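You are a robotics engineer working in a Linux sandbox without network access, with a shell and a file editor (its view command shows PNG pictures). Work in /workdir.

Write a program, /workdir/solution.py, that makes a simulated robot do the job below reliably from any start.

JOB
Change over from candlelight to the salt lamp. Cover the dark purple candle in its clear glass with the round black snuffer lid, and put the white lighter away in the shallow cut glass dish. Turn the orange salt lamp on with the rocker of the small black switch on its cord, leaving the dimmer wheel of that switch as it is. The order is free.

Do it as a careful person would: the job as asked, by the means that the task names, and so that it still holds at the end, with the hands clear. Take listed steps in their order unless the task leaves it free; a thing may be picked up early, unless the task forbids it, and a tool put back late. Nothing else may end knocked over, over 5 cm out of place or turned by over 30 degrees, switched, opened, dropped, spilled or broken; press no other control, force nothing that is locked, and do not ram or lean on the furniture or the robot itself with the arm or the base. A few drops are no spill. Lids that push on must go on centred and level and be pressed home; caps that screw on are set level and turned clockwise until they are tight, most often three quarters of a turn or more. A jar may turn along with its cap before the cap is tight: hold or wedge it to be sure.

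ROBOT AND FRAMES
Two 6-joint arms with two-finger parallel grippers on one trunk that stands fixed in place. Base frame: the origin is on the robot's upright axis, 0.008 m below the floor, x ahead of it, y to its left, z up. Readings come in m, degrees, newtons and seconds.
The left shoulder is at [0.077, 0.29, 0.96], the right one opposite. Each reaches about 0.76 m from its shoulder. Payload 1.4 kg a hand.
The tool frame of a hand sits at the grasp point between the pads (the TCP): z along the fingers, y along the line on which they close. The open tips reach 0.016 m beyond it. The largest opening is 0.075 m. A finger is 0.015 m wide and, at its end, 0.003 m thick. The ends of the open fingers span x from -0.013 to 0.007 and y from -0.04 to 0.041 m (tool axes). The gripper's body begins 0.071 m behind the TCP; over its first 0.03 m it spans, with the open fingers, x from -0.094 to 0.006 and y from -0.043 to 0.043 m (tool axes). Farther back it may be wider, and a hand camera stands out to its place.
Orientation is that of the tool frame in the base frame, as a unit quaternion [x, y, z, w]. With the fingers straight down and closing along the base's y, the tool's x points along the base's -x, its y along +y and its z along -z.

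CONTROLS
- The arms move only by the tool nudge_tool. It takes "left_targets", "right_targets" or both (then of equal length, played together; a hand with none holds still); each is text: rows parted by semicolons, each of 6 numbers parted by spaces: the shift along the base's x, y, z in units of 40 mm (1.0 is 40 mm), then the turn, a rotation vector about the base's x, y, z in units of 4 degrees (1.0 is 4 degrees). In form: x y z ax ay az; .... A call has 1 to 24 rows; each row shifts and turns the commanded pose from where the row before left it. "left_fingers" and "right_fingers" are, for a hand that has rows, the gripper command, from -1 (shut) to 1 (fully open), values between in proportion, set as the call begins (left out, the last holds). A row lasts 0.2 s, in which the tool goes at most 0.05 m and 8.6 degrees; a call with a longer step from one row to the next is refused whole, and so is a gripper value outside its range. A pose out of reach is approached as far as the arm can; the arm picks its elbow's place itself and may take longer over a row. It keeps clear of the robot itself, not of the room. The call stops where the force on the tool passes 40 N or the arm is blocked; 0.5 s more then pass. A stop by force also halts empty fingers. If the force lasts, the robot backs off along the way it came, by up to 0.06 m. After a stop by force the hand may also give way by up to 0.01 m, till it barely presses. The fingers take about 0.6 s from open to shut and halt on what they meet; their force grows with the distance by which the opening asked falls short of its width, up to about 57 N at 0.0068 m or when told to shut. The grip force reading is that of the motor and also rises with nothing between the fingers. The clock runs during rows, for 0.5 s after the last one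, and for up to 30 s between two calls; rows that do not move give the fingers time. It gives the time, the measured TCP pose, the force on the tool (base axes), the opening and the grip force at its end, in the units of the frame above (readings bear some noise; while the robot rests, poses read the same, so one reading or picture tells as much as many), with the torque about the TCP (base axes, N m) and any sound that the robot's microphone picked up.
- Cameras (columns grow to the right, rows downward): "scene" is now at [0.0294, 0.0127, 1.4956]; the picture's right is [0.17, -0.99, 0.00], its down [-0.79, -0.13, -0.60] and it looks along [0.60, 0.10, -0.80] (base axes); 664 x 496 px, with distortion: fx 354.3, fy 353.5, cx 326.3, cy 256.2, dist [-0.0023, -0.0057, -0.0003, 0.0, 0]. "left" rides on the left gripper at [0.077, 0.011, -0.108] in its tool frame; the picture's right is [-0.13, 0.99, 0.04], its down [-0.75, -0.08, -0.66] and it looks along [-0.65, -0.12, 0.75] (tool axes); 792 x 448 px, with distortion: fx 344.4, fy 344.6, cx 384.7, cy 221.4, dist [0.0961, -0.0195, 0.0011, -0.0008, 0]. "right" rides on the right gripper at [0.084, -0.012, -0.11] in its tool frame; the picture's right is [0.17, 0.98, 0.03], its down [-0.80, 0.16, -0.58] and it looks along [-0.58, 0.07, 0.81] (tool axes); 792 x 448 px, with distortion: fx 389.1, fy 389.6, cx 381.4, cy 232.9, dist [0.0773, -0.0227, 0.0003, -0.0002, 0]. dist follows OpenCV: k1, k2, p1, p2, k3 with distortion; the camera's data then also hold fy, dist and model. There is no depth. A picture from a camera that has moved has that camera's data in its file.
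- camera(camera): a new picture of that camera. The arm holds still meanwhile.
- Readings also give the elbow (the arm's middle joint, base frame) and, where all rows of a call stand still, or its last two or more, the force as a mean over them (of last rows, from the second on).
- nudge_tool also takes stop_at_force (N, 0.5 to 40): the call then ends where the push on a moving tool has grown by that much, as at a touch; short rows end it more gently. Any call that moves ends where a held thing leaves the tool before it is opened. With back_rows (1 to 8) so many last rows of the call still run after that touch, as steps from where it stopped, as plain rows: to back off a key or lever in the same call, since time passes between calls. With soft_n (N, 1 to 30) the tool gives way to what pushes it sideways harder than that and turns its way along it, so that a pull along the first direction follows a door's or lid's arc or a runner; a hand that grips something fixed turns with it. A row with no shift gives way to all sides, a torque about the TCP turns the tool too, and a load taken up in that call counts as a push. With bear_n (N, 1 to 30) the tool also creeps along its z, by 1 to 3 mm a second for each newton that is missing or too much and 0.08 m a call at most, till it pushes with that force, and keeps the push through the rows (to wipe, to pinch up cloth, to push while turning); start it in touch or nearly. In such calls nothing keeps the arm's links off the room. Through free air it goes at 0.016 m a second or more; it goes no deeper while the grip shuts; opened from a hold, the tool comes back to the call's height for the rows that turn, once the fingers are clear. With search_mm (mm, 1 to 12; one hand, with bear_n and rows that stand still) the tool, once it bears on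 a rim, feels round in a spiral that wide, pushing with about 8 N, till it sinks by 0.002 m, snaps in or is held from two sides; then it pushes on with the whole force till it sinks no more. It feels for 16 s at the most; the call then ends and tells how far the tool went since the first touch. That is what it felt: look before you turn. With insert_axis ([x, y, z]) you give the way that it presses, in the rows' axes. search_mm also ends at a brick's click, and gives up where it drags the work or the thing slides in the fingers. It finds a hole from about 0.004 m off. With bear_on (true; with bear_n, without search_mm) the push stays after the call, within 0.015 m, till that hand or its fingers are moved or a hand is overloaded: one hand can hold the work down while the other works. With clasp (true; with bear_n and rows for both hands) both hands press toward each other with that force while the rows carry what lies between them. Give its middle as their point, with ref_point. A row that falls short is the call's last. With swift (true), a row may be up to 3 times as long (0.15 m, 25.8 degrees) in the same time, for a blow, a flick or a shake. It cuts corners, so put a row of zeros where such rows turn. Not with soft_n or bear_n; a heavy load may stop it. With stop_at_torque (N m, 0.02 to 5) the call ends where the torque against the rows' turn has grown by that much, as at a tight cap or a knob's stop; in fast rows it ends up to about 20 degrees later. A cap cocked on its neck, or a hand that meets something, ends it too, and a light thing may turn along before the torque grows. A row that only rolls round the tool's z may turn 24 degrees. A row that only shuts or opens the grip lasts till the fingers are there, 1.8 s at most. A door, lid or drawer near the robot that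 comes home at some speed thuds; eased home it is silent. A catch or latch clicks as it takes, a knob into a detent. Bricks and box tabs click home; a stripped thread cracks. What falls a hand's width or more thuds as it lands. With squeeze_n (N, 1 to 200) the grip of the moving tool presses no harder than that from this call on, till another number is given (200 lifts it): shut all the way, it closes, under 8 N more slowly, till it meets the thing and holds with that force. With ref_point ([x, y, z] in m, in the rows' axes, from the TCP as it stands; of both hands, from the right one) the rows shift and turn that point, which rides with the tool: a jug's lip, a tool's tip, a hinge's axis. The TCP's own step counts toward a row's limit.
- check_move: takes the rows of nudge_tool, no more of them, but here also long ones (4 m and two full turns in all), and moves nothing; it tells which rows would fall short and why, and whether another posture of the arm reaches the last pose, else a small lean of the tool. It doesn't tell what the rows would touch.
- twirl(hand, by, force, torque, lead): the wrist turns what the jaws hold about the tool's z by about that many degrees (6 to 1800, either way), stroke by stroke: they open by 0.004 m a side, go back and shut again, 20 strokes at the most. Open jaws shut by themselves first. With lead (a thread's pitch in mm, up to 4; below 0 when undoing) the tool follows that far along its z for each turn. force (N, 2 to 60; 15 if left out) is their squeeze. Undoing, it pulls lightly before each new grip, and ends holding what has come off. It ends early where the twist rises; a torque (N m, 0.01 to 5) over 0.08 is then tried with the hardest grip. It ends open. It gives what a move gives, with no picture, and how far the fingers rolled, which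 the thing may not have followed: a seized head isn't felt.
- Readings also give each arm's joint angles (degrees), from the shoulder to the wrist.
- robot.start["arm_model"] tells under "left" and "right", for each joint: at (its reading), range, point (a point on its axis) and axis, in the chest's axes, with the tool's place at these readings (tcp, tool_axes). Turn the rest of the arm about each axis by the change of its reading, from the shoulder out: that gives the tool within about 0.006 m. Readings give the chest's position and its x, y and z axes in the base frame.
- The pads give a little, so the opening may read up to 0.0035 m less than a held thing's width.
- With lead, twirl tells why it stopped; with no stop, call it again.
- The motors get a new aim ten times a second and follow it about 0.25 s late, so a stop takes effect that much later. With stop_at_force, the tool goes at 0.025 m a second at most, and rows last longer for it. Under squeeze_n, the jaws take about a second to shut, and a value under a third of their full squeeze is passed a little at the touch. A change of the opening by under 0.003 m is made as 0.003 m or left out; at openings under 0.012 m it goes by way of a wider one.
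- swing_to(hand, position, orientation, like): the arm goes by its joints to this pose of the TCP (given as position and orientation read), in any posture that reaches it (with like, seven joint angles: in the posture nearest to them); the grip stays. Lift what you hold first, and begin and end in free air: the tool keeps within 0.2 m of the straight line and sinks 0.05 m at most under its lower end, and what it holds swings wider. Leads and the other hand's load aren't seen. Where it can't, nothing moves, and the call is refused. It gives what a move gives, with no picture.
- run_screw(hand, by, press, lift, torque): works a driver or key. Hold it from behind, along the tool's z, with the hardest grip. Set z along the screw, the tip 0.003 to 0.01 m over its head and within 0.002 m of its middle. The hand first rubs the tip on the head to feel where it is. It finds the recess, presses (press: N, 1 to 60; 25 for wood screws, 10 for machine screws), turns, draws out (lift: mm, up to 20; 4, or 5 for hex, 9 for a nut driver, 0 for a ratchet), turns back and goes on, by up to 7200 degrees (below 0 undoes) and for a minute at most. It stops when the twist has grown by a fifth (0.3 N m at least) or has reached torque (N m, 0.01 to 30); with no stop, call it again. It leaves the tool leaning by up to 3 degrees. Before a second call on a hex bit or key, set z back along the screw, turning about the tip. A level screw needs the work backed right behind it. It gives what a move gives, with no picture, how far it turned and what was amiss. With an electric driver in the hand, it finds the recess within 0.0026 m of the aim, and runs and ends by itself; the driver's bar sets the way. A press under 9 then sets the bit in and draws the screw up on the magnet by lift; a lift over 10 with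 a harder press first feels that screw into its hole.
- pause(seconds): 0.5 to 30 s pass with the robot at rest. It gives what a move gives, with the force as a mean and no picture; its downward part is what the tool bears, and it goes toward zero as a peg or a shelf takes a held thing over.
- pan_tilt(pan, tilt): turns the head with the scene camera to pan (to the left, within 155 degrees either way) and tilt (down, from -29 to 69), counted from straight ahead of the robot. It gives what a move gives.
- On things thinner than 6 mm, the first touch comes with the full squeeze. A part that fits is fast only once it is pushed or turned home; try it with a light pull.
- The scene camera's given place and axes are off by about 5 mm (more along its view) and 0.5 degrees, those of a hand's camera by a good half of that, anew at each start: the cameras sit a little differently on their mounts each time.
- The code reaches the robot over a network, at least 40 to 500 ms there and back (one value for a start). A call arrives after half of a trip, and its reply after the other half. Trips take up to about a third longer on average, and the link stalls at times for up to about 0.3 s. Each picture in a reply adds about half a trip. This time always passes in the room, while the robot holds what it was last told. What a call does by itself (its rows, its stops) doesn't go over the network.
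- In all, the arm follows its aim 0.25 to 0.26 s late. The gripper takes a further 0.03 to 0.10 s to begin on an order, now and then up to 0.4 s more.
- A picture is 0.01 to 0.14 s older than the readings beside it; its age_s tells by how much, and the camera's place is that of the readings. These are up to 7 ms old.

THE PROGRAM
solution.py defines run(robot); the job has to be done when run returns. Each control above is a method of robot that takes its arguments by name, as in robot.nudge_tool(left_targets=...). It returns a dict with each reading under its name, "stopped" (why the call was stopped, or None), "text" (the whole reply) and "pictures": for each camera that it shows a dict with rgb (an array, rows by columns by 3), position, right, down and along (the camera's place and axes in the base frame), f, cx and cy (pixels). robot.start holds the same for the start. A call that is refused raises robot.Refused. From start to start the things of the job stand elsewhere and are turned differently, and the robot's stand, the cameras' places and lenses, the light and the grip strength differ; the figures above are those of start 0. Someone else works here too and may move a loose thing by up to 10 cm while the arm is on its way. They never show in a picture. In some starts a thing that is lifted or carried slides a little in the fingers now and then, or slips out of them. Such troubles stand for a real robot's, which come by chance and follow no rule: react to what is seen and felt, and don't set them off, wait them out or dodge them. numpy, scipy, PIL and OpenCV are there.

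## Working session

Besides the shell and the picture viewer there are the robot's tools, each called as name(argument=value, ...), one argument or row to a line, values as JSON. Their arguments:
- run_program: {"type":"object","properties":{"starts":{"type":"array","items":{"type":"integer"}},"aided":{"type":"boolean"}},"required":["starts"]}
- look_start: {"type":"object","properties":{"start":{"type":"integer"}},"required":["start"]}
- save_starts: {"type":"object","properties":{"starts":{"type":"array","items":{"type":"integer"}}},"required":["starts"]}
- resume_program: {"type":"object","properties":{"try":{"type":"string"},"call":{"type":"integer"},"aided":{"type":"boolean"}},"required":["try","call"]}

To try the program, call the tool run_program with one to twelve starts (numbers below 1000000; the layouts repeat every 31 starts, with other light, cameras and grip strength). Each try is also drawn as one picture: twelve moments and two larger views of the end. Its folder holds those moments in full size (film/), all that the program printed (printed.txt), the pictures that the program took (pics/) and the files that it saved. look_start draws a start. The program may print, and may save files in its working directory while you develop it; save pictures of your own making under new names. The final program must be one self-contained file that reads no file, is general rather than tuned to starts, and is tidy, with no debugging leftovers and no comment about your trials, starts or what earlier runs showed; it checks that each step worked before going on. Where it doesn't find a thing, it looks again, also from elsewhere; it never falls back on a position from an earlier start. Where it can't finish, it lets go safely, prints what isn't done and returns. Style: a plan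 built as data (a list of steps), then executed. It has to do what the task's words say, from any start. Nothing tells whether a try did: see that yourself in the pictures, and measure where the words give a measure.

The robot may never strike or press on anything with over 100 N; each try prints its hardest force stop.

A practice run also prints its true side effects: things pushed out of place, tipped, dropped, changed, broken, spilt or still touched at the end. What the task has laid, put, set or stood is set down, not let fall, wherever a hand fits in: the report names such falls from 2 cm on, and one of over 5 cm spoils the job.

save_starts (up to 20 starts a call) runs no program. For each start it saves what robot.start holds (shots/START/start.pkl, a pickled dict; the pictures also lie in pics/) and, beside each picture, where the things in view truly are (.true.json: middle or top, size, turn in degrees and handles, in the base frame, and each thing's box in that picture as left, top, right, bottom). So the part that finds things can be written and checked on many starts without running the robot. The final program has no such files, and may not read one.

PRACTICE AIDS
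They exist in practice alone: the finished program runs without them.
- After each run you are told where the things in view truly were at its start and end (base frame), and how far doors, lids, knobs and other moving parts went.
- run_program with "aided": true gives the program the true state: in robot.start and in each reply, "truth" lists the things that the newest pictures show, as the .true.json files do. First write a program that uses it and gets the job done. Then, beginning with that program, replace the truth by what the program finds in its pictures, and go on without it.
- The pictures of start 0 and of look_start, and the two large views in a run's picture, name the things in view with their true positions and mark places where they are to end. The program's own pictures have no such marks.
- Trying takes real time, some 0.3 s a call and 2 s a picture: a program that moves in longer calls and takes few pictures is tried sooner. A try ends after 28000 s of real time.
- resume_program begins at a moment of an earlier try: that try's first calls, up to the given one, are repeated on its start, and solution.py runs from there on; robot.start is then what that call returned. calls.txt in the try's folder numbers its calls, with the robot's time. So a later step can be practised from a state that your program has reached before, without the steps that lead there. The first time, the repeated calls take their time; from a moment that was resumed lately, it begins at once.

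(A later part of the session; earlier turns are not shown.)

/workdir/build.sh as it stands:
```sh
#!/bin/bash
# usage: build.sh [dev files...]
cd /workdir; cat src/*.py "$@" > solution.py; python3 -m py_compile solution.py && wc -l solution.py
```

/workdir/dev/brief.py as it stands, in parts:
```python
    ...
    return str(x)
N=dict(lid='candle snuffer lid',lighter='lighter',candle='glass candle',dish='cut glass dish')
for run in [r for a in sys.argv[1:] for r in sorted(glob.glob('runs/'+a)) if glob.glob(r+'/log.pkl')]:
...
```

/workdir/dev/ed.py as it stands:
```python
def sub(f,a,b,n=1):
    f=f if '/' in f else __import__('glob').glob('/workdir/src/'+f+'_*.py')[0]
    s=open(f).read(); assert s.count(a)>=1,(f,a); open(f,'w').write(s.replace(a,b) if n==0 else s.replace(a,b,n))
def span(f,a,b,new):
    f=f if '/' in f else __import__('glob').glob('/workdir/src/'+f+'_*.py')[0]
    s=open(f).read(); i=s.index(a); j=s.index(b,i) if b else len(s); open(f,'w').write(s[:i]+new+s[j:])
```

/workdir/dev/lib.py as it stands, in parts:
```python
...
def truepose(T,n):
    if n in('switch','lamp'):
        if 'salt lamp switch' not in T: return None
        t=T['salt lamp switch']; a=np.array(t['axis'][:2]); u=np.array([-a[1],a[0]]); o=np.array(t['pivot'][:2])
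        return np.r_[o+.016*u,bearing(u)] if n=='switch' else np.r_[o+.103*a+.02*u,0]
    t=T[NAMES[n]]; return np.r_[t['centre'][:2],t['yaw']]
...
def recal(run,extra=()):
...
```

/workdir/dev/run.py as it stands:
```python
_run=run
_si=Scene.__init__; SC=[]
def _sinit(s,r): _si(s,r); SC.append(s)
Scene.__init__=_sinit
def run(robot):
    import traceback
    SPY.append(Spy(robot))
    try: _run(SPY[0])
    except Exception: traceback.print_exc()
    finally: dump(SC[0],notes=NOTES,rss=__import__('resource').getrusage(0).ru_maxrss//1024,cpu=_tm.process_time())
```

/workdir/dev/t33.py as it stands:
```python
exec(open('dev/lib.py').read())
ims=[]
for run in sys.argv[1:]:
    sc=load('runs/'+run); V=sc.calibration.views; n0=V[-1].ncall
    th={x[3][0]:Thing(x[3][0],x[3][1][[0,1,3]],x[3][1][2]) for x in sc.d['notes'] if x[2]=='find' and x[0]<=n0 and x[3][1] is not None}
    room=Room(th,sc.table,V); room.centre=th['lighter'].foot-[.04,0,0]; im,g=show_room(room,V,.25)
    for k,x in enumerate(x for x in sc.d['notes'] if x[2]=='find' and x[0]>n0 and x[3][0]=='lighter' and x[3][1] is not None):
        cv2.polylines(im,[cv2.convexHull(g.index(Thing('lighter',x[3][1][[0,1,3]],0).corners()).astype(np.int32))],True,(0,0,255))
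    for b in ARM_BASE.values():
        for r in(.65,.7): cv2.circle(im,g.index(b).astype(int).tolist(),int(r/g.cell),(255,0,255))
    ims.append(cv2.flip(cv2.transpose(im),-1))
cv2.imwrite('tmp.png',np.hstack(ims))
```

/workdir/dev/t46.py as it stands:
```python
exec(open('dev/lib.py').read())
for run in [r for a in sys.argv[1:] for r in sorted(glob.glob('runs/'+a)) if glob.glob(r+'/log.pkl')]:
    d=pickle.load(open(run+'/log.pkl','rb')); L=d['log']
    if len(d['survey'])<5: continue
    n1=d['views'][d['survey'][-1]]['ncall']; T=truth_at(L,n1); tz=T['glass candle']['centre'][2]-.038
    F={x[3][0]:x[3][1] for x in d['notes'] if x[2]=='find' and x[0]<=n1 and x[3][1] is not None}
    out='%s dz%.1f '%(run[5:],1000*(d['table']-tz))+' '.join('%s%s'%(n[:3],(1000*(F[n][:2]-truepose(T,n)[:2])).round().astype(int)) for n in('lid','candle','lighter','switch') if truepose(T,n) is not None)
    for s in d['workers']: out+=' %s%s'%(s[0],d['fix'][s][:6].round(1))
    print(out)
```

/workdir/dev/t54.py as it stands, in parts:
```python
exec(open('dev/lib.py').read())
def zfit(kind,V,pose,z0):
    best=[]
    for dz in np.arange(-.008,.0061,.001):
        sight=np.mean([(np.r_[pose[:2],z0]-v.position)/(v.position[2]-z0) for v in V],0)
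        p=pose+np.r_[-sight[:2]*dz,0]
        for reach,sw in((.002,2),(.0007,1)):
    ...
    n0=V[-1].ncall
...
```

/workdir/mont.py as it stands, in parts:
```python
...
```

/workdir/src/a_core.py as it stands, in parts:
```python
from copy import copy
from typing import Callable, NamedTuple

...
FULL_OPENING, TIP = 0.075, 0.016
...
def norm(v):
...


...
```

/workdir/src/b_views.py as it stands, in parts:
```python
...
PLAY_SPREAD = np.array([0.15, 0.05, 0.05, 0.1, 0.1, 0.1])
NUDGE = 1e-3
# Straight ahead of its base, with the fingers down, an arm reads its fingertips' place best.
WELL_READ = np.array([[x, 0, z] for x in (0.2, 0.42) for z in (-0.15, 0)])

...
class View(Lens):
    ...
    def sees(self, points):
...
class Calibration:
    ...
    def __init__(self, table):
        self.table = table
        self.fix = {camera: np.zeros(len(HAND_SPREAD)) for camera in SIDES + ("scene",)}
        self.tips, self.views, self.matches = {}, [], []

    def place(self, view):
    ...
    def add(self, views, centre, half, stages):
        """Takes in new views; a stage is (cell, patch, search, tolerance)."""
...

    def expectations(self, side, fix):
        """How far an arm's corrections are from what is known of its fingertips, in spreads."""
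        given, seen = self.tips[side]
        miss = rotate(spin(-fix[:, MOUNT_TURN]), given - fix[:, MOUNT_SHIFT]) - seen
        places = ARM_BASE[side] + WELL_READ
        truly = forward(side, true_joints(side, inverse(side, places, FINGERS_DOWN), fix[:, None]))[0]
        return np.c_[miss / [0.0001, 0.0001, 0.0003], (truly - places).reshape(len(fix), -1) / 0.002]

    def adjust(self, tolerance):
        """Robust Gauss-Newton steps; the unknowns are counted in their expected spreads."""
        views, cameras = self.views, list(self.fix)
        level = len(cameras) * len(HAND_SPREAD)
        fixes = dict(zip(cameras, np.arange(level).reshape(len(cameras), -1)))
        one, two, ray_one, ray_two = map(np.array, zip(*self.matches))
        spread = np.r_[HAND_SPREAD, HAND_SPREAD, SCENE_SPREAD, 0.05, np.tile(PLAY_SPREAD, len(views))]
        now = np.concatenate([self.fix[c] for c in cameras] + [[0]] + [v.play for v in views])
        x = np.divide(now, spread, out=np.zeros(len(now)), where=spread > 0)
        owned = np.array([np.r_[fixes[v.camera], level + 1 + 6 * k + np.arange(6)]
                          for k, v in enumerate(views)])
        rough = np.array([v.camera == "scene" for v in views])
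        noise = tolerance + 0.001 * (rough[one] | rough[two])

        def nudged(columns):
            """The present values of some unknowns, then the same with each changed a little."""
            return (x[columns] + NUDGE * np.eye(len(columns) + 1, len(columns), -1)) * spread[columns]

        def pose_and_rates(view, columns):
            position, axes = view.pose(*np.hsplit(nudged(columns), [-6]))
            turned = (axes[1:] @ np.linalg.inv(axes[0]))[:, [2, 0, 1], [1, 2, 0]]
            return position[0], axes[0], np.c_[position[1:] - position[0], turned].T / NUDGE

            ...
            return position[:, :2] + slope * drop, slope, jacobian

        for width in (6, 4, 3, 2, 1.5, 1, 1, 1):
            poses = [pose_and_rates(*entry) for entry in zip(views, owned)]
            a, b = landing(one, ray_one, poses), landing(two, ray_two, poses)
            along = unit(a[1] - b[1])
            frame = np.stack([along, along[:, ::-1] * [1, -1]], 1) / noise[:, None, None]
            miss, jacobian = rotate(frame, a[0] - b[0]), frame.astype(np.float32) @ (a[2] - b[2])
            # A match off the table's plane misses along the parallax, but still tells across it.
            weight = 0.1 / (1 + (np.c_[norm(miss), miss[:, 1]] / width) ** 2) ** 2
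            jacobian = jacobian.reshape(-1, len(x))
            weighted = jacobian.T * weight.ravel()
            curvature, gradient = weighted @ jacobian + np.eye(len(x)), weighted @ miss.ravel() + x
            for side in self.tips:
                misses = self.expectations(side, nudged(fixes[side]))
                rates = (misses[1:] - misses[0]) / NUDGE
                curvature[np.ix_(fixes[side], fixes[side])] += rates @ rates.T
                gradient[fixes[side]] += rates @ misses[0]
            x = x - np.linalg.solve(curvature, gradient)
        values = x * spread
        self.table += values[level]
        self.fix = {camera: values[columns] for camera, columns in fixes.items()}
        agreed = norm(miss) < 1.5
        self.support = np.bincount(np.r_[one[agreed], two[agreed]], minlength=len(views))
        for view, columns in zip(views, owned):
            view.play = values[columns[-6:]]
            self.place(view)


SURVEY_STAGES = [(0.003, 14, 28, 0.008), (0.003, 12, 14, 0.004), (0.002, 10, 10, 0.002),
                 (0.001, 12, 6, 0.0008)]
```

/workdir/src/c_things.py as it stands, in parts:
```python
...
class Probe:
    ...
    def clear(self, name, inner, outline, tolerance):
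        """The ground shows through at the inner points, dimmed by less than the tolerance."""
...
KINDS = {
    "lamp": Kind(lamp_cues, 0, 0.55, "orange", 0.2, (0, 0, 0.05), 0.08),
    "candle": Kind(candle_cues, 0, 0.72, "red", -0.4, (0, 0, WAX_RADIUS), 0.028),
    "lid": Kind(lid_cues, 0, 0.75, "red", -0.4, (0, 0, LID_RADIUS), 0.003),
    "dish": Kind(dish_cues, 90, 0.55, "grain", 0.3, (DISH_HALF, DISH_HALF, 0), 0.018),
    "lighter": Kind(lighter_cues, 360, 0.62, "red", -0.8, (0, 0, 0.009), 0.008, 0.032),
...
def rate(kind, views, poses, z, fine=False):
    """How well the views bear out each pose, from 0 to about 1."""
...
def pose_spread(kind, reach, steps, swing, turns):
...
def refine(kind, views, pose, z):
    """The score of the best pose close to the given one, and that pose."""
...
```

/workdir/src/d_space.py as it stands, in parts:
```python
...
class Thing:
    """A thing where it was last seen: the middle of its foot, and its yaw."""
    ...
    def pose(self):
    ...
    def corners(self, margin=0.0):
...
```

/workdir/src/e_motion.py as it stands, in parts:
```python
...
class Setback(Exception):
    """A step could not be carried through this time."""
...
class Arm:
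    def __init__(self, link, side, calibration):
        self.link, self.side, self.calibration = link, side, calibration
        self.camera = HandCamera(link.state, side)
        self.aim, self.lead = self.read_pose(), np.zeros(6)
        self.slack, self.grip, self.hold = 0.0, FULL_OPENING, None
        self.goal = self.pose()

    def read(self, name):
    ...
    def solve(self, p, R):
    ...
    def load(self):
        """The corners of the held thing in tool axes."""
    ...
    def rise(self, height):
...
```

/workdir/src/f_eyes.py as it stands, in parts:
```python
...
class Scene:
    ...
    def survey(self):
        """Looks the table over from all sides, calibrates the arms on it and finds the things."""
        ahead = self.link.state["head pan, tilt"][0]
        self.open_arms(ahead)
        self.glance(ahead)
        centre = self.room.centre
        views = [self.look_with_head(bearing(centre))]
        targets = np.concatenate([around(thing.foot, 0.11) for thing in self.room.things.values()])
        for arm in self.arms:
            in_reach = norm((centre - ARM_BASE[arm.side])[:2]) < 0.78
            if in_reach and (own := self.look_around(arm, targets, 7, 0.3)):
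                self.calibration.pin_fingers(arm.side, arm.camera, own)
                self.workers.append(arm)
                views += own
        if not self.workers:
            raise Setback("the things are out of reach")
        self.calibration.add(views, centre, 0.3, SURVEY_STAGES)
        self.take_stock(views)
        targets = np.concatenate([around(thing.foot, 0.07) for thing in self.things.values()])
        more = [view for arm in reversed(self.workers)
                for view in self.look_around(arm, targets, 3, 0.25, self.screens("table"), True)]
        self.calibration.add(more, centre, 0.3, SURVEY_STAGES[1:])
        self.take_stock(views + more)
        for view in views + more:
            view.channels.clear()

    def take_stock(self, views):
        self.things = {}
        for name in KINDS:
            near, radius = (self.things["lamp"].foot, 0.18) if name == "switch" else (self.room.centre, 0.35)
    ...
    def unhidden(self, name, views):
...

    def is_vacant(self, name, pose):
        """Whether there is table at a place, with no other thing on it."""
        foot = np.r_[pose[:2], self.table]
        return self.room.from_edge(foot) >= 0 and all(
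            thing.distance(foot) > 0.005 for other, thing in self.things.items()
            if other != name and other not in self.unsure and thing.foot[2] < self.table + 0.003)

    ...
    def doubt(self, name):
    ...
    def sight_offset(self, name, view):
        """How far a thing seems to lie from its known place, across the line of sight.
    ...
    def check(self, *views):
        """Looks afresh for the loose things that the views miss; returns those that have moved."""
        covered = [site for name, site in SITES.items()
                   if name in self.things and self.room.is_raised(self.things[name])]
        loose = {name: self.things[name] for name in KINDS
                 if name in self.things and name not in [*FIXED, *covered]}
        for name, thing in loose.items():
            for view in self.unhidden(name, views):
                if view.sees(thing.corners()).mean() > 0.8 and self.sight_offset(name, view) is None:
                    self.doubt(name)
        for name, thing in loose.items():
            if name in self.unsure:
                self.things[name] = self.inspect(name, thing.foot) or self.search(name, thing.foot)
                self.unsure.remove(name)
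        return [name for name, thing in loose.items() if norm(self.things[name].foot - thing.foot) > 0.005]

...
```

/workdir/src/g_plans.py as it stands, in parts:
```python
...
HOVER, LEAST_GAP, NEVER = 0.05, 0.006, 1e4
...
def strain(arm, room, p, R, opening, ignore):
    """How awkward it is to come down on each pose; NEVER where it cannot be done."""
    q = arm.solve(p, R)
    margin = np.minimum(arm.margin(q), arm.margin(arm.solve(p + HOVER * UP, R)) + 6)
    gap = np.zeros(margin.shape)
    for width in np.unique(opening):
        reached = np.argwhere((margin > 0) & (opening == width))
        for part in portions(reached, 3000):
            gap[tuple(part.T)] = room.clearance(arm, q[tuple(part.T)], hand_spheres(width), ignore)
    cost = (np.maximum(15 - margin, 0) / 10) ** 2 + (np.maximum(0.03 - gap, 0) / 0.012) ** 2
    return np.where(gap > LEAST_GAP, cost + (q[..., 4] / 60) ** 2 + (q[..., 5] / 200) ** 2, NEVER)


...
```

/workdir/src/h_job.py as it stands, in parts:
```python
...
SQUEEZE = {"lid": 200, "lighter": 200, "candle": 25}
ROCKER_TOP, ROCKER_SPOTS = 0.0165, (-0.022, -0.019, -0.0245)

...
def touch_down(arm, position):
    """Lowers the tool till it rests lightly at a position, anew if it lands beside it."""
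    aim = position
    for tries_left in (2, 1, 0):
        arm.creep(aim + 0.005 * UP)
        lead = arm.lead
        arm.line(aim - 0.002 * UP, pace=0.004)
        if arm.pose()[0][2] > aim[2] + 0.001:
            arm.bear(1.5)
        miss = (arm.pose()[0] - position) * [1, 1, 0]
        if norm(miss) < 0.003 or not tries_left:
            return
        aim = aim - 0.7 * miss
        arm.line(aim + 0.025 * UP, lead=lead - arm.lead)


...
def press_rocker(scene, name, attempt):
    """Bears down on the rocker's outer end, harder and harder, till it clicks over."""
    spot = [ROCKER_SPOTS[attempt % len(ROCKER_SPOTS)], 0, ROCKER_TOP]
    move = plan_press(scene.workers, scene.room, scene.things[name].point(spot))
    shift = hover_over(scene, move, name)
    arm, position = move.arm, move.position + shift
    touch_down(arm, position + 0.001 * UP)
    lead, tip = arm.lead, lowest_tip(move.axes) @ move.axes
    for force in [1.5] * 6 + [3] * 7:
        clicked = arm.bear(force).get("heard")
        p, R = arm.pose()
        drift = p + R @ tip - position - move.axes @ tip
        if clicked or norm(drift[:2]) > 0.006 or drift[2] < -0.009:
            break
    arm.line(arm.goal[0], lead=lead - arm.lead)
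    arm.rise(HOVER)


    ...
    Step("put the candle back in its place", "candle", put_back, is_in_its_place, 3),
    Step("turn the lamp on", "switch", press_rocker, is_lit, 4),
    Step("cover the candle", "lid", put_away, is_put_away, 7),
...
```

```bash
cd /workdir && python3 - <<'E'
exec(open('/workdir/dev/ed.py').read())
sub('b','''        self.tips, self.views, self.matches = {}, [], []
''','''        self.tips, self.views, self.matches, self.ties = {}, [], [], []
''')
sub('b','''    def expectations(self''','''    def tie(self, landmarks):
        """Takes in places that surely lie on the table, each as {view's number: ray toward it}."""
        self.ties = [(i, j, rays[i], rays[j]) for rays in landmarks for i, j in combinations(rays, 2)]
        self.adjust(SURVEY_STAGES[-1][-1])

    def expectations(self''')
sub('b','zip(*self.matches))','zip(*self.matches, *self.ties))')
sub('b','''        noise = tolerance + 0.001 * (rough[one] | rough[two])
''','''        noise = tolerance + 0.001 * (rough[one] | rough[two])
        trust = np.repeat([[TRUST[0] if self.ties else 0.1, 0.1], [TRUST[1]] * 2], [len(self.matches), len(self.ties)], 0)
''')
sub('b','weight = 0.1 / (1','weight = trust / (1')
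sub('b','NUDGE = 1e-3\n','NUDGE = 1e-3\nTRUST = [0.01, 0.2]\n')
sub('a','from typing','from itertools import combinations\nfrom typing')
E
cat > dev/t55.py <<'E'
__name__='x'
exec(open('dev/t54.py').read())
def anchor(sc,names):
    V=sc.calibration.views
    sc.calibration.tie([{k:(sc.things[n].foot+o-v.position)@v.axes for k,v in enumerate(V) if sc.unhidden(n,[v])[0].sees(sc.things[n].corners()).mean()>.8 and (o:=sc.sight_offset(n,v)) is not None} for n in names])
def refit(sc):
    V=sc.calibration.views
    for n,t in list(sc.things.items()):
        if n=='lamp': continue
        W=[v for v in sc.unhidden(n,V) if v.sees(t.foot)]; k=KINDS[n]
        P=t.pose+pose_spread(k,.008,7,0,1); s,p=refine(k,W,P[rate(k,W,P,sc.table).argmax()],sc.table); sc.things[n]=Thing(n,p,sc.table); sc.things[n].s=rate(k,W,p[None],sc.table,True)[0]
def report(sc,tag):
    V=sc.calibration.views; tz=sc.T['glass candle']['centre'][2]-.038
    print(tag,'dz%.1f'%(1000*(sc.table-tz)),' '.join('%s%s%+.0f s%.0f'%(n[:3],(1000*(sc.things[n].foot[:2]-truepose(sc.T,n)[:2])).round().astype(int),1000*zfit(KINDS[n],[v for v in sc.unhidden(n,V) if v.sees(sc.things[n].foot)],sc.things[n].pose,sc.table),100*sc.things[n].s) for n in('lid','lighter','switch')),len(sc.calibration.matches),len(sc.calibration.ties),flush=True)
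import copy as cp
def prepared(run):
    sc=recal(run); n0=sc.V[sc.d['survey'][-1]].ncall
    sc.calibration.add([sc.V[i] for i in sc.d['survey'][len(sc.calibration.views):]],sc.cen,.3,SURVEY_STAGES[1:])
    sc.things={x[3][0]:Thing(x[3][0],x[3][1][[0,1,3]],x[3][1][2]) for x in sc.d['notes'] if x[2]=='find' and x[0]<=n0 and x[3][1] is not None}
    refit(sc); return sc
if sys.argv[0].endswith('t55.py'):
 for run in sys.argv[2:]:
    sc=prepared('runs/'+run); report(sc,run[4:]); cal=sc.calibration
    st=cp.deepcopy((cal.fix,cal.table,[v.play for v in cal.views],sc.things))
    for TRUST in eval(sys.argv[1]):
        cal.fix,cal.table,pl,sc.things=cp.deepcopy(st)
        for v,p in zip(cal.views,pl): v.play=p; cal.place(v)
        for _ in range(2): anchor(sc,('lid','candle','lighter','switch')); refit(sc)
        report(sc,'  %s'%TRUST)
E
time (OMP_NUM_THREADS=1 python3 dev/t55.py '[[.1,.3],[.01,.2],[0,.2]]' 032_start150 030_start24 > o1 & OMP_NUM_THREADS=1 python3 dev/t55.py '[[.1,.3],[.01,.2],[0,.2]]' 031_start136 030_start18 > o2; wait); cat o1 o2
```

```text
start150 dz-3.0 lid[-4 -1]-2 s64 lig[-8  3]-6 s56 swi[-6  2]-4 s64 15899 0
  [0.1, 0.3] dz-2.6 lid[-3 -1]-1 s66 lig[-5  2]-4 s67 swi[-4  1]-2 s68 15899 596
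  [0.01, 0.2] dz-0.9 lid[0 0]+0 s66 lig[-1  1]-1 s77 swi[-1  1]+0 s71 15899 596
  [0, 0.2] dz-1.0 lid[0 0]+0 s66 lig[-1  1]-1 s77 swi[-1  1]+0 s71 15899 596
start24 dz-3.3 lid[-4 -2]-2 s66 lig[-5 -1]-4 s54 swi[-5 -1]-3 s67 14825 0
  [0.1, 0.3] dz-2.8 lid[-2 -2]-1 s67 lig[-2 -1]-2 s62 swi[-2 -2]+0 s72 14825 503
  [0.01, 0.2] dz-2.0 lid[-1 -2]+0 s67 lig[ 0 -1]-1 s65 swi[-1 -2]+0 s71 14825 514
  [0, 0.2] dz-2.0 lid[-1 -1]+0 s67 lig[ 0 -1]-1 s65 swi[-1 -2]+0 s71 14825 514
start136 dz-2.3 lid[-2 -1]-1 s71 lig[-4 -2]-4 s55 swi[-4 -2]-5 s75 13491 0
  [0.1, 0.3] dz-2.9 lid[-1 -1]+0 s74 lig[-1 -1]-3 s64 swi[-2 -2]-3 s79 13491 582
  [0.01, 0.2] dz-1.6 lid[ 1 -1]+0 s74 lig[ 2 -1]+0 s69 swi[ 1 -2]+0 s83 13491 597
  [0, 0.2] dz-1.6 lid[ 1 -1]+0 s74 lig[ 2 -1]+0 s69 swi[ 1 -2]+0 s83 13491 597
start18 dz-1.1 lid[0 0]-1 s66 lig[-1  0]-1 s71 swi[-1  0]-1 s69 16309 0
  [0.1, 0.3] dz-1.1 lid[0 0]+0 s66 lig[0 0]+0 s72 swi[0 0]-1 s69 16309 601
  [0.01, 0.2] dz-1.1 lid[0 0]+0 s66 lig[ 0 -1]+0 s72 swi[-1  0]-1 s69 16309 601
  [0, 0.2] dz-1.1 lid[0 0]+0 s66 lig[ 0 -1]+0 s72 swi[0 0]-1 s69 16309 601
real	1m40.941s
user	3m14.038s
sys	0m5.030s
```

```bash
cd /workdir && python3 - <<'E'
exec(open('/workdir/dev/ed.py').read())
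sub('b','NUDGE = 1e-3\nTRUST = [0.01, 0.2]\n','NUDGE = 1e-3\n')
sub('b','''        trust = np.repeat([[TRUST[0] if self.ties else 0.1, 0.1], [TRUST[1]] * 2], [len(self.matches), len(self.ties)], 0)
''','''        # A match off the table's plane misses along the parallax, but still tells across it.
        trust = np.repeat([[0.01 if self.ties else 0.1, 0.1], [0.2, 0.2]],
                          [len(self.matches), len(self.ties)], 0)
''')
sub('b','''            # A match off the table's plane misses along the parallax, but still tells across it.
            weight''','''            weight''')
sub('b','''        agreed = norm(miss) < 1.5
        self.support = np.bincount(np.r_[one[agreed], two[agreed]], minlength=len(views))
''','')
sub('f','''        self.take_stock(views)
        targets''','''        self.anchor()
        targets''')
sub('f','''        self.take_stock(views + more)
        for view in views + more:
            view.channels.clear()

    def take_stock(self, views):
        self.things = {}
''','''        self.anchor()
        self.take_stock()
        for view in views + more:
            view.channels.clear()

    def anchor(self):
        """Refines the calibration on the feet of the things that have sharp outlines."""
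        self.take_stock()
        self.calibration.tie([
            {k: (self.things[name].foot + offset - view.position) @ view.axes
             for k, view in enumerate(self.calibration.views)
             if self.in_view(name, view) and (offset := self.sight_offset(name, view)) is not None}
            for name in ("lid", "candle", "lighter", "switch")])

    def take_stock(self):
        views, self.things = self.calibration.views, {}
''')
sub('f','''    def is_vacant(self''','''    def in_view(self, name, view):
        return self.unhidden(name, [view])[0].sees(self.things[name].corners()).mean() > 0.8

    def is_vacant(self''')
sub('f','''        for name, thing in loose.items():
            for view in self.unhidden(name, views):
                if view.sees(thing.corners()).mean() > 0.8 and self.sight_offset(name, view) is None:
                    self.doubt(name)
''','''        for name in loose:
            if any(self.in_view(name, view) and self.sight_offset(name, view) is None for view in views):
                self.doubt(name)
''')
sub('e','''self.slack, self.grip, self.hold = 0.0, FULL_OPENING, None''','''self.slack, self.grip, self.hold, self.blocked = 0.0, FULL_OPENING, None, []''')
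sub('g','''    return np.where(gap > LEAST_GAP''','''    cost += sum(20 * np.exp(-(norm(q - posture) / 15) ** 2) for posture in arm.blocked)
    return np.where(gap > LEAST_GAP''')
sub('h','''        miss = (arm.pose()[0] - position) * [1, 1, 0]
''','''        if arm.pose()[0][2] > aim[2] + 0.009 and not arm.hold:
            arm.blocked.append(arm.solve(*arm.goal))
            arm.rise(HOVER)
            raise Setback("the hand has come to rest on something")
        miss = (arm.pose()[0] - position) * [1, 1, 0]
''')
sub('h','''ROCKER_TOP, ROCKER_SPOTS = 0.0165, (-0.022, -0.019, -0.0245)''','''ROCKER_TOP, ROCKER_SPOTS = 0.0165, [(-0.022, 0), (-0.019, 0), (-0.022, 0.003), (-0.022, -0.003)]''')
sub('h','''spot = [ROCKER_SPOTS[attempt % len(ROCKER_SPOTS)], 0, ROCKER_TOP]''','''spot = [*ROCKER_SPOTS[attempt], ROCKER_TOP]''')
sub('h','''press_rocker, is_lit, 4)''','''press_rocker, is_lit, len(ROCKER_SPOTS))''')
E
grep -n "support" src/*; python3 - <<'E'
import pickle,glob,numpy as np
# how high does the hand rest after the light bear in ordinary touch-downs?
out=[]
for run in sorted(glob.glob('/workdir/runs/03*/log.pkl')):
    N=[n for n in pickle.load(open(run,'rb'))['notes'] if n[2]=='follow']
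    r=[]
    for a,b,c in zip(N,N[1:],N[2:]):
        if abs(a[3][1][2]-b[3][1][2]-.007)<2e-4: r.append(int((c if abs(c[3][1]-b[3][1]).max()<1e-4 else b)[3][2][2]-2))
    print(run[18:26],r)
E
```

```text
start15/ [-1, 4, 0, 0, -2, 6, -1, -1, 0]
start18/ [-10, 0, -5, 2, 0, 9, 9, 0, 0, 0, 0, 0, -1, 0]
start24/ [-1, 0, -1, 4, -6, -10, 0, 0, -4, -1, 0]
start126 [2, -2, -3, 0, -2]
start130 [0, -1, 0, 8, 8, -3, 3, -1, 0]
start136 [0, 0, 0, -3, -1, 0]
start138 [2, 1, 2, 0, -1, 1]
start140 []
start129 [1, 0, -1, -4, 1]
start132 [-1, 0, -3, -3, 0]
start140 [2, 4, 4, -1, 13, 15, 15, -3, 0]
start144 [0, 1, 0, -1, 1, 1]
start150 [-3, -3, -4, 0, 0, -5, -6, -3, -2, -4, -3, -4]
```

```bash
cd /workdir && ./build.sh dev/logger.py dev/run.py
```

```text
1997 solution.py
```

run_program(
  starts=[140,150,158,166,154],
  aided=true,
)

```text
start 140: the program ran to its end; ended at 406 s after 186 calls; force stops 0; side effects: none; picture: runs/033_start140/film.png
truly, at the start (base frame, m): candle snuffer lid middle [0.591, 0.127, 0.778], turned -157.0 degrees; glass candle middle [0.636, -0.093, 0.803], turned -86.0 degrees; lighter middle [0.691, 0.037, 0.77], turned 70.0 degrees; cut glass dish middle [0.537, 0.006, 0.776], turned -145.0 degrees; lipstick cap middle [0.475, 0.192, 0.814], turned -162.0 degrees; lipstick middle [0.475, 0.192, 0.798], turned -162.0 degrees; lipstick cap middle [0.522, 0.125, 0.814], turned -149.0 degrees; lipstick cap middle [0.525, 0.168, 0.814], turned -138.0 degrees; lipstick middle [0.522, 0.125, 0.798], turned -149.0 degrees; lipstick middle [0.525, 0.168, 0.798], turned -138.0 degrees; palette lid middle [0.588, 0.246, 0.775], turned to -0.0 degrees (shut 0.0, open 135.0); eyeshadow palette middle [0.588, 0.246, 0.769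], turned -114.0 degrees; eyeshadow pot lid middle [0.672, 0.241, 0.785], turned -135.0 degrees; eyeshadow pot middle [0.672, 0.241, 0.775], turned -135.0 degrees
truly, at the end (base frame, m): candle snuffer lid middle [0.638, -0.092, 0.854], turned 163.0 degrees; glass candle middle [0.636, -0.093, 0.803], turned -86.0 degrees; lighter middle [0.534, -0.004, 0.788], turned 81.0 degrees; cut glass dish middle [0.535, 0.007, 0.776], turned -148.0 degrees; lipstick cap middle [0.475, 0.192, 0.814], turned -162.0 degrees; lipstick middle [0.475, 0.192, 0.798], turned -162.0 degrees
truly, parts that move: palette lid turns from 0 (shut) to 135 (open) degrees: -0 at the start, -0 to -0 on the way, -0 at the end; lighter button slides from 0 (shut) to 4 (open) mm: -0 at the start, -0 to -0 on the way, -0 at the end; dimmer dial turns from -120 (shut) to 120 (open) degrees: 120 at the start, 120 to 120 on the way, 120 at the end; salt lamp switch turns from -12 (shut) to 12 (open) degrees: -12 at the start, -12 to 12 on the way, 12 at the end

start 150: the program ran to its end; ended at 774 s after 327 calls; force stops 0; side effects: none; picture: runs/033_start150/film.png
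truly, at the start (base frame, m): candle snuffer lid middle [0.518, -0.004, 0.766], turned 90.0 degrees; glass candle middle [0.626, -0.125, 0.791], turned -72.0 degrees; lighter middle [0.733, -0.041, 0.759], turned -61.0 degrees; cut glass dish middle [0.63, 0.044, 0.764], turned -138.0 degrees; salt lamp switch middle [0.749, -0.251, 0.767], turned to -12.0 degrees (shut -12.0, open 12.0); lipstick cap middle [0.44, 0.066, 0.802], turned -87.0 degrees; lipstick cap middle [0.448, 0.124, 0.802], turned -112.0 degrees; lipstick middle [0.44, 0.066, 0.786], turned -87.0 degrees; lipstick middle [0.448, 0.124, 0.786], turned -112.0 degrees; lipstick cap middle [0.596, 0.144, 0.802], turned -81.0 degrees; lipstick middle [0.596, 0.144, 0.786], turned -81.0 degrees; palette lid middle [0.584, 0.242, 0.764], turned to -0.0 degrees (shut 0.0, open 135.0); eyeshadow palette middle [0.584, 0.242, 0.757], turned -93.0 degrees
truly, at the end (base frame, m): candle snuffer lid middle [0.593, -0.085, 0.842], turned 84.0 degrees; glass candle middle [0.593, -0.086, 0.791], turned -79.0 degrees; lighter middle [0.733, -0.041, 0.759], turned -61.0 degrees; cut glass dish middle [0.63, 0.044, 0.764], turned -138.0 degrees; salt lamp switch middle [0.749, -0.252, 0.767], turned to 12.0 degrees (shut -12.0, open 12.0); lipstick cap middle [0.448, 0.124, 0.802], turned -112.0 degrees
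truly, parts that move: salt lamp switch turns from -12 (shut) to 12 (open) degrees: -12 at the start, -12 to 12 on the way, 12 at the end; palette lid turns from 0 (shut) to 135 (open) degrees: -0 at the start, -0 to -0 on the way, -0 at the end; dimmer dial turns from -120 (shut) to 120 (open) degrees: 120 at the start, 120 to 120 on the way, 120 at the end; lighter button slides from 0 (shut) to 4 (open) mm: -0 at the start, -0 to -0 on the way, -0 at the end
Setback: the lighter is out of reach
Setback: the lighter is out of reach
Setback: the lighter is out of reach
Setback: the lighter is out of reach
Setback: the lighter is out of reach
Setback: the lighter is out of reach
Setback: the lighter is out of reach
Setback: the lighter is out of reach
Setback: the lighter is out of reach
Setback: the candle is out of reach
Setback: the lighter is out of reach
Setback: the lighter is out of reach
Setback: the lighter is out of reach
Setback: the lighter is out of reach
Setback: the lighter is out of reach
Setback: the lighter is out of reach
Setback: the lighter is out of reach
Setback: the lighter is out of reach
Not done: put the lighter in the dish

start 158: the program ran to its end; ended at 285 s after 151 calls; force stops 0; side effects: none; picture: runs/033_start158/film.png
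truly, at the start (base frame, m): candle snuffer lid middle [0.49, -0.009, 0.77], turned 127.0 degrees; glass candle middle [0.618, -0.112, 0.795], turned -10.0 degrees; lighter middle [0.668, -0.045, 0.763], turned -55.0 degrees; cut glass dish middle [0.605, 0.038, 0.768], turned -154.0 degrees; salt lamp switch middle [0.728, -0.269, 0.771], turned to -12.0 degrees (shut -12.0, open 12.0); lipstick cap middle [0.415, 0.085, 0.806], turned -85.0 degrees; lipstick middle [0.415, 0.085, 0.79], turned -85.0 degrees; lipstick cap middle [0.508, 0.065, 0.806], turned -79.0 degrees; lipstick cap middle [0.51, 0.146, 0.806], turned -115.0 degrees; lipstick middle [0.508, 0.065, 0.79], turned -79.0 degrees; lipstick middle [0.51, 0.146, 0.79], turned -115.0 degrees; palette lid middle [0.581, 0.211, 0.768], turned to -0.0 degrees (shut 0.0, open 135.0); eyeshadow palette middle [0.581, 0.211, 0.761], turned -68.0 degrees; eyeshadow pot lid middle [0.679, 0.162, 0.777], turned -118.0 degrees; eyeshadow pot middle [0.679, 0.162, 0.768], turned -118.0 degrees; swatch card middle [0.65, 0.272, 0.757], turned -131.0 degrees
truly, at the end (base frame, m): candle snuffer lid middle [0.619, -0.111, 0.846], turned 110.0 degrees; glass candle middle [0.618, -0.112, 0.795], turned -10.0 degrees; lighter middle [0.605, 0.052, 0.781], turned -92.0 degrees; cut glass dish middle [0.605, 0.038, 0.768], turned -154.0 degrees; salt lamp switch middle [0.728, -0.27, 0.771], turned to 12.0 degrees (shut -12.0, open 12.0); lipstick cap middle [0.415, 0.085, 0.806], turned -85.0 degrees
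truly, parts that move: salt lamp switch turns from -12 (shut) to 12 (open) degrees: -12 at the start, -12 to 12 on the way, 12 at the end; palette lid turns from 0 (shut) to 135 (open) degrees: -0 at the start, -0 to -0 on the way, -0 at the end; dimmer dial turns from -120 (shut) to 120 (open) degrees: 120 at the start, 120 to 120 on the way, 120 at the end; lighter button slides from 0 (shut) to 4 (open) mm: -0 at the start, -0 to -0 on the way, -0 at the end

start 166: the program ran to its end; ended at 47 s after 24 calls; force stops 0; side effects: none; picture: runs/033_start166/film.png
truly, at the start (base frame, m): candle snuffer lid middle [0.411, 0.214, 0.77], turned 113.0 degrees; glass candle middle [0.476, 0.136, 0.795], turned -61.0 degrees; lighter middle [0.604, 0.135, 0.763], turned 39.0 degrees; cut glass dish middle [0.548, 0.246, 0.768], turned -140.0 degrees; salt lamp switch middle [0.657, -0.059, 0.772], turned to -12.0 degrees (shut -12.0, open 12.0); lipstick cap middle [0.357, 0.341, 0.807], turned -129.0 degrees; lipstick cap middle [0.418, 0.3, 0.807], turned -139.0 degrees; lipstick middle [0.357, 0.341, 0.79], turned -129.0 degrees; lipstick middle [0.418, 0.3, 0.79], turned -139.0 degrees; lipstick cap middle [0.446, 0.335, 0.807], turned -94.0 degrees; lipstick middle [0.446, 0.335, 0.79], turned -94.0 degrees; palette lid middle [0.523, 0.39, 0.768], turned to -0.0 degrees (shut 0.0, open 135.0); eyeshadow palette middle [0.523, 0.39, 0.761], turned -73.0 degrees; eyeshadow pot lid middle [0.597, 0.339, 0.777], turned -139.0 degrees; eyeshadow pot middle [0.597, 0.339, 0.768], turned -139.0 degrees; dimmer dial middle [0.637, -0.036, 0.776], turned to 120.0 degrees (shut -120.0, open 120.0)
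truly, at the end (base frame, m): candle snuffer lid middle [0.411, 0.214, 0.77], turned 113.0 degrees; glass candle middle [0.476, 0.136, 0.795], turned -61.0 degrees; lighter middle [0.604, 0.135, 0.763], turned 39.0 degrees; cut glass dish middle [0.548, 0.246, 0.768], turned -140.0 degrees; salt lamp switch middle [0.657, -0.059, 0.772], turned to -12.0 degrees (shut -12.0, open 12.0); lipstick cap middle [0.357, 0.341, 0.807], turned -129.0 degrees; lipstick middle [0.357, 0.341, 0.79], turned -129.0 degrees; lipstick cap middle [0.418, 0.3, 0.807], turned -139.0 degrees; lipstick cap middle [0.446, 0.335, 0.807], turned -94.0 degrees; lipstick middle [0.418, 0.3, 0.79], turned -139.0 degrees
truly, parts that move: salt lamp switch turns from -12 (shut) to 12 (open) degrees: -12 at the start, -12 to -12 on the way, -12 at the end; palette lid turns from 0 (shut) to 135 (open) degrees: -0 at the start, -0 to -0 on the way, -0 at the end; dimmer dial turns from -120 (shut) to 120 (open) degrees: 120 at the start, 120 to 120 on the way, 120 at the end; lighter button slides from 0 (shut) to 4 (open) mm: -0 at the start, -0 to -0 on the way, -0 at the end
Setback: the right arm was stopped: stopped in row 4 (right hand): the arm was blocked; the commanded pose is now the measured one
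Not done: put the lighter in the dish
Not done: put the candle back in its place
Not done: turn the lamp on
Not done: cover the candle

start 154: the program ran to its end; ended at 485 s after 281 calls; force stops 0; side effects: none; picture: runs/033_start154/film.png
truly, at the start (base frame, m): candle snuffer lid middle [0.668, 0.093, 0.779], turned 126.0 degrees; glass candle middle [0.595, -0.042, 0.804], turned -122.0 degrees; lighter middle [0.729, -0.016, 0.772], turned -24.0 degrees; cut glass dish middle [0.54, 0.029, 0.777], turned -136.0 degrees; salt lamp switch middle [0.784, -0.238, 0.78], turned to -12.0 degrees (shut -12.0, open 12.0); lipstick cap middle [0.466, 0.126, 0.815], turned -166.0 degrees; lipstick middle [0.466, 0.126, 0.799], turned -166.0 degrees; lipstick cap middle [0.533, 0.15, 0.815], turned -113.0 degrees; lipstick middle [0.533, 0.15, 0.799], turned -113.0 degrees; lipstick cap middle [0.591, 0.105, 0.815], turned -120.0 degrees; lipstick middle [0.591, 0.105, 0.799], turned -120.0 degrees; palette lid middle [0.599, 0.213, 0.777], turned to -0.0 degrees (shut 0.0, open 135.0); eyeshadow palette middle [0.599, 0.213, 0.77], turned -31.0 degrees; eyeshadow pot lid middle [0.71, 0.172, 0.786], turned -177.0 degrees; eyeshadow pot middle [0.71, 0.172, 0.777], turned -177.0 degrees
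truly, at the end (base frame, m): candle snuffer lid middle [0.594, -0.043, 0.855], turned 96.0 degrees; glass candle middle [0.595, -0.042, 0.804], turned -122.0 degrees; lighter middle [0.529, 0.029, 0.79], turned 1.0 degrees; cut glass dish middle [0.54, 0.029, 0.777], turned -136.0 degrees; salt lamp switch middle [0.783, -0.238, 0.78], turned to 12.0 degrees (shut -12.0, open 12.0)
truly, parts that move: salt lamp switch turns from -12 (shut) to 12 (open) degrees: -12 at the start, -12 to 12 on the way, 12 at the end; palette lid turns from 0 (shut) to 135 (open) degrees: -0 at the start, -0 to -0 on the way, -0 at the end; dimmer dial turns from -120 (shut) to 120 (open) degrees: 120 at the start, 120 to 120 on the way, 120 at the end; lighter button slides from 0 (shut) to 4 (open) mm: -0 at the start, -0 to -0 on the way, -0 at the end
```

```bash
cd /workdir; python3 dev/brief.py '033_*'; python3 dev/t46.py '033*' | cut -c1-80; python3 - <<'E'
exec(open('/workdir/dev/lib.py').read())
d=pickle.load(open('runs/033_start166/log.pkl','rb'))
for r in d['log'][-5:]:
    if r['call']=='nudge_tool': print(r['right_joint angles'],r['right_position'],r['right_force'],r['stopped'],r['left_joint angles']); a=r['args']
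print(a['right_targets'][:420])
E
python3 dev/t33.py 033_start150
```

```text
== 033_start140 L16 187 calls 608MB: 51 taking r c10.2 t53|grip21.3|68 setting r c0.3 t45|v30 lig s0.89 h18 e[5 1]{d11 z12 t10}|dark|94 press r c2.4 t38|lit|117 taking l c10.5 t18|grip16.1|130 setting NONE|130 parking l c4.2 t19|v46 lid s0.89 h0 e[2 1]{d382 z-25 t0}|146 taking r c4.2 t36|grip15.4|161 setting r c3.2 t35|v54 lid s0.82 h76 e[4 1]{d2 z51 t0}|lit
== 033_start150 L26 328 calls 684MB: v21 can None|v25 can s0.84 h0 e[4 -3]|v28 can s0.77 h0 e[3 -1]|v28 lid s0.90 h0 e[3 -1]{d111 z-25 t0}|v28 dis s0.93 h0 e[4 0]|v28 lig s0.96 h0 e[2 -1]{d134 z-5 t0}|v28 swi s0.85 h0|v28 lid None|v28 can None|v28 can None|v28 can None|v28 can None|v28 can None|v28 can None|v28 can None|v28 can None|v28 can None|v28 can None|v28 can None|v28 can None|v28 can None|v28 can None|v28 can None|v28 swi None|v28 lam s0.81 h-0|v28 can None|v32 can s0.81 h-0 e[5 -1]|v35 can s0.77 h-0 e[4 -2]|v35 lid s0.90 h-0 e[3 -1]{d111 z-25 t0}|v35 dis s0.94 h-0 e[5 -0]|v35 lig s0.96 h-0 e[3 -1]{d134 z-5 t0}|v35 swi s0.84 h-0|82 taking NONE|82 push NONE|82 making_way NONE|82 SETBACK the lighter is out of reach|v40 lig s0.95 h-0 e[2 0]{d134 z-5 t0}|90 taking NONE|90 push NONE|90 making_way NONE|90 SETBACK the lighter is out of reach|v44 lig s0.96 h-0 e[3 0]{d134 z-5 t0}|98 taking NONE|98 push NONE|98 making_way NO
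== 033_start154 L30 282 calls 623MB: 53 taking NONE|53 push l c16.4 t52|53 making_way r c27.2 t43|v28 lig s0.90 h0 e[0 -2]{d198 z-5 t0}|78 taking NONE|78 push r c13.9 t54|78 making_way l c18.6 t45|v34 lig s0.91 h0 e[1 -0]{d214 z-5 t0}|105 taking r c7.8 t50|v36 lid None|v39 lid s0.88 h0 e[0 1]{d153 z-25 t0}|grip21.8|125 setting r c0.2 t40|v45 lig s0.93 h18 e[-0 -1]{d11 z13 t10}|dark|151 press r c4.1 t58|dark|170 press r c4.3 t58|dark|196 press r c3.8 t56|dark|215 press r c4.5 t58|lit|235 taking l c8.3 t43|v67 lid None|v68 lid None|v71 lid s0.97 h0 e[0 -0]{d153 z-25 t0}|grip16.5|255 setting l c3.1 t43|v77 lid s0.91 h76 e[1 -1]{d1 z51 t0}|lit
== 033_start158 L3 152 calls 666MB: v15 lig None|v21 lam s0.78 h-0|v21 lig None|v21 lam s0.78 h0|53 taking l c9.5 t46|grip22.2|67 setting l c1.8 t37|v30 lig s0.89 h18 e[5 -1]{d14 z13 t10}|dark|91 press r c2.2 t42|lit|113 taking r c4 t32|grip15.6|125 setting r c3.2 t31|v46 lid s0.85 h76 e[3 1]{d1 z51 t0}|lit
== 033_start166 L11 25 calls 325MB: 23 SETBACK the right arm was stopped: stopped in row 4 (right hand): the arm was blocked; the command|24 SETBACK the right arm was stopped: stopped in row 4 (right hand): the arm was blocked; the command
033_start140 dz-0.8 lid[0 0] can[0 0] lig[1 0] swi[-1  0] l[ 0.  -0.2  0.2  0.3 
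033_start150 dz-1.8 lid[-3 -1] can[ 30 -39] lig[-6  1] swi[-5  1] l[-0.2 -0.2 -0
033_start154 dz2.2 lid[0 0] can[ 0 -1] lig[ 0 -1] swi[-1 -1] l[-0.1 -0.3  0.1  0
033_start158 dz-0.4 lid[-1 -1] can[ 0 -1] lig[-1 -1] swi[-1 -1] l[ 0.   0.  -0.1
[-47.2, -10.6, 0.0, 103.4, 77.9, 90.4, 0.5] [0.2049, -0.4582, 1.0233] [-0.6, 2.5, -1.1] None [-49.8, -6.8, 0.0, 98.2, 76.7, 90.3, -19.8]
[-47.2, -10.6, 0.0, 103.4, 77.9, 90.4, 0.5] [0.2049, -0.4582, 1.0233] [-0.9, 1.6, -1.5] None [-65.5, -9.6, 0.0, 102.4, 78.1, 90.1, 0.0]
[-42.2, -9.5, 0.0, 101.5, 78.4, 91.7, -4.3] [0.2176, -0.4541, 1.0274] [-0.4, -0.8, -0.7] stopped in row 4 (right hand): the arm was blocked; the commanded pose is now the measured one [-65.4, -9.6, 0.0, 102.4, 78.0, 90.1, 0.0]
[-39.6, -9.0, 0.0, 100.7, 78.8, 92.7, -7.3] [0.2228, -0.4517, 1.03] [-0.5, -0.8, -0.7] stopped in row 4 (right hand): the arm was blocked; the commanded pose is now the measured one [-65.4, -9.6, 0.0, 102.4, 78.0, 90.1, 0.0]
0.1322 -0.0037 0.0420 -0.1892 0.0682 0.7196; 0.1359 -0.0016 0.0382 -0.1851 0.0662 0.7208; 0.1396 0.0007 0.0345 -0.1813 0.0643 0.7220; 0.1447 0.0073 0.0351 -0.1835 0.0627 0.7215; 0.1474 0.0113 0.0355 -0.1849 0.0617 0.7213; 0.1499 0.0152 0.0359 -0.1862 0.0608 0.7210; 0.1541 0.0223 0.0365 -0.1885 0.0591 0.7205; 0.1567 0.0275 0.0369 -0.1902 0.0579 0.7202; 0.1588 0.0320 0.0373 -0.1917 0.0569 0.7199; 0.1620 0.0394 0.0379 -
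```

View /workdir/tmp.png

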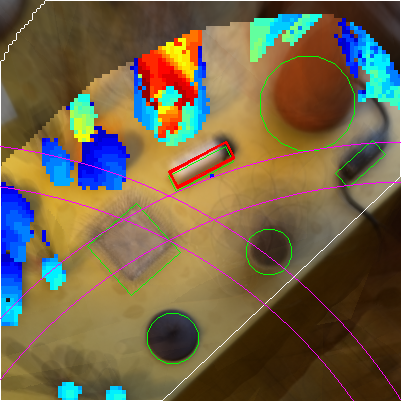

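```bash
cd /workdir && python3 - <<'E'
exec(open('/workdir/dev/lib.py').read())
for run in sorted(glob.glob('runs/0[1-3]*/log.pkl')):
    try: L=pickle.load(open(run,'rb'))['log']
    except Exception: continue
    prev=L[0]
    for i,r in enumerate(L):
        if r.get('stopped'):
            s='left' if 'left_targets' in r['args'] else 'right'
            rows=np.array([[float(v) for v in x.split()] for x in r['args'][s+'_targets'].split(';')])
            print(run[5:-8],i,s[0],r['stopped'][11:52],np.delete(prev[s+'_joint angles'],2).round(),'->',np.delete(r[s+'_joint angles'],2).round(),(rows[0]*[40,40,40,4,4,4]).round(),len(rows),round(r['t']-prev['t'],1))
        if 'left_joint angles' in r: prev=r
E
```

```text
018_start9 77 l row 10 (left hand): the force on the tool [  11.   24.  141.  -28.   73. -110.] -> [  11.   36.  142.  -43.   72. -111.] [ 0.  1. -5.  0.  0.  0.] 10 3.1
020_start9 443 r row 4 (right hand): the held thing left t [20. 59. 47. 38. 92.  2.] -> [20. 58. 37. 48. 92.  2.] [-1. -2.  9. -0.  0. -0.] 4 2.0
026_start24 67 r row 5 (right hand): the held thing left t [30. 57. 66. 17. 88. -3.] -> [29. 54. 63. 25. 88. -3.] [ 1. -1. 12.  0. -0. -0.] 5 2.3
026_start46 52 r row 5 (right hand): the held thing left t [28. 37. 93. 24. 88. -0.] -> [34. 37. 84.  9. 81.  3.] [12. 27.  9.  4. -3.  2.] 15 3.5
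033_start166 23 r row 4 (right hand): the arm was blocked;  [-47. -11. 103.  78.  90.   0.] -> [-42. -10. 102.  78.  92.  -4.] [ 9.  1.  2. -2.  1.  6.] 24 1.5
033_start166 24 r row 4 (right hand): the arm was blocked;  [-42. -10. 102.  78.  92.  -4.] -> [-40.  -9. 101.  79.  93.  -7.] [ 5. -0.  2. -1.  0.  3.] 24 1.5
```

```bash
cd /workdir && python3 - <<'E'
import pickle
L=pickle.load(open('runs/033_start166/log.pkl','rb'))['log']
rows=L[23]['args']['right_targets'].split(';')
print(L[23]['text'][:300])
open('solution.py','w').write('''
rows=%r
def run(robot):
    for i in (0,3,6):
        r=robot.nudge_tool(right_targets=';'.join(rows[i:i+3])); print(r['right_joint angles'],r['right_position'],r['stopped'])
    r=robot.nudge_tool(right_targets=';'.join(rows[9:])); print(r['right_joint angles'],r['right_position'],r['stopped'])
'''%rows)
print(rows[:9:3])
E
```

```text
t: 45.6
left_position: [0.1506, 0.4987, 1.0243]
left_orientation: [-0.539, 0.839, 0.044, 0.067]
left_force: [-0.3, -0.7, 0.2]
left_ft_torque: [0.01, -0.01, 0.01]
left_opening: 0.0749
left_gripper_force: 0.1
left_joint angles: [-65.4, -9.6, 0.0, 102.4, 78.0, 90.1, 0.0]
left_elbow: [0.0498, 0.2781, 1.
['0.2290 0.0362 0.0382 -0.3879 0.2262 1.4286', ' 0.2927 0.0249 0.0707 -0.3689 0.1373 1.4456', ' 0.3254 0.0900 0.0763 -0.3912 0.1211 1.4412']
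```

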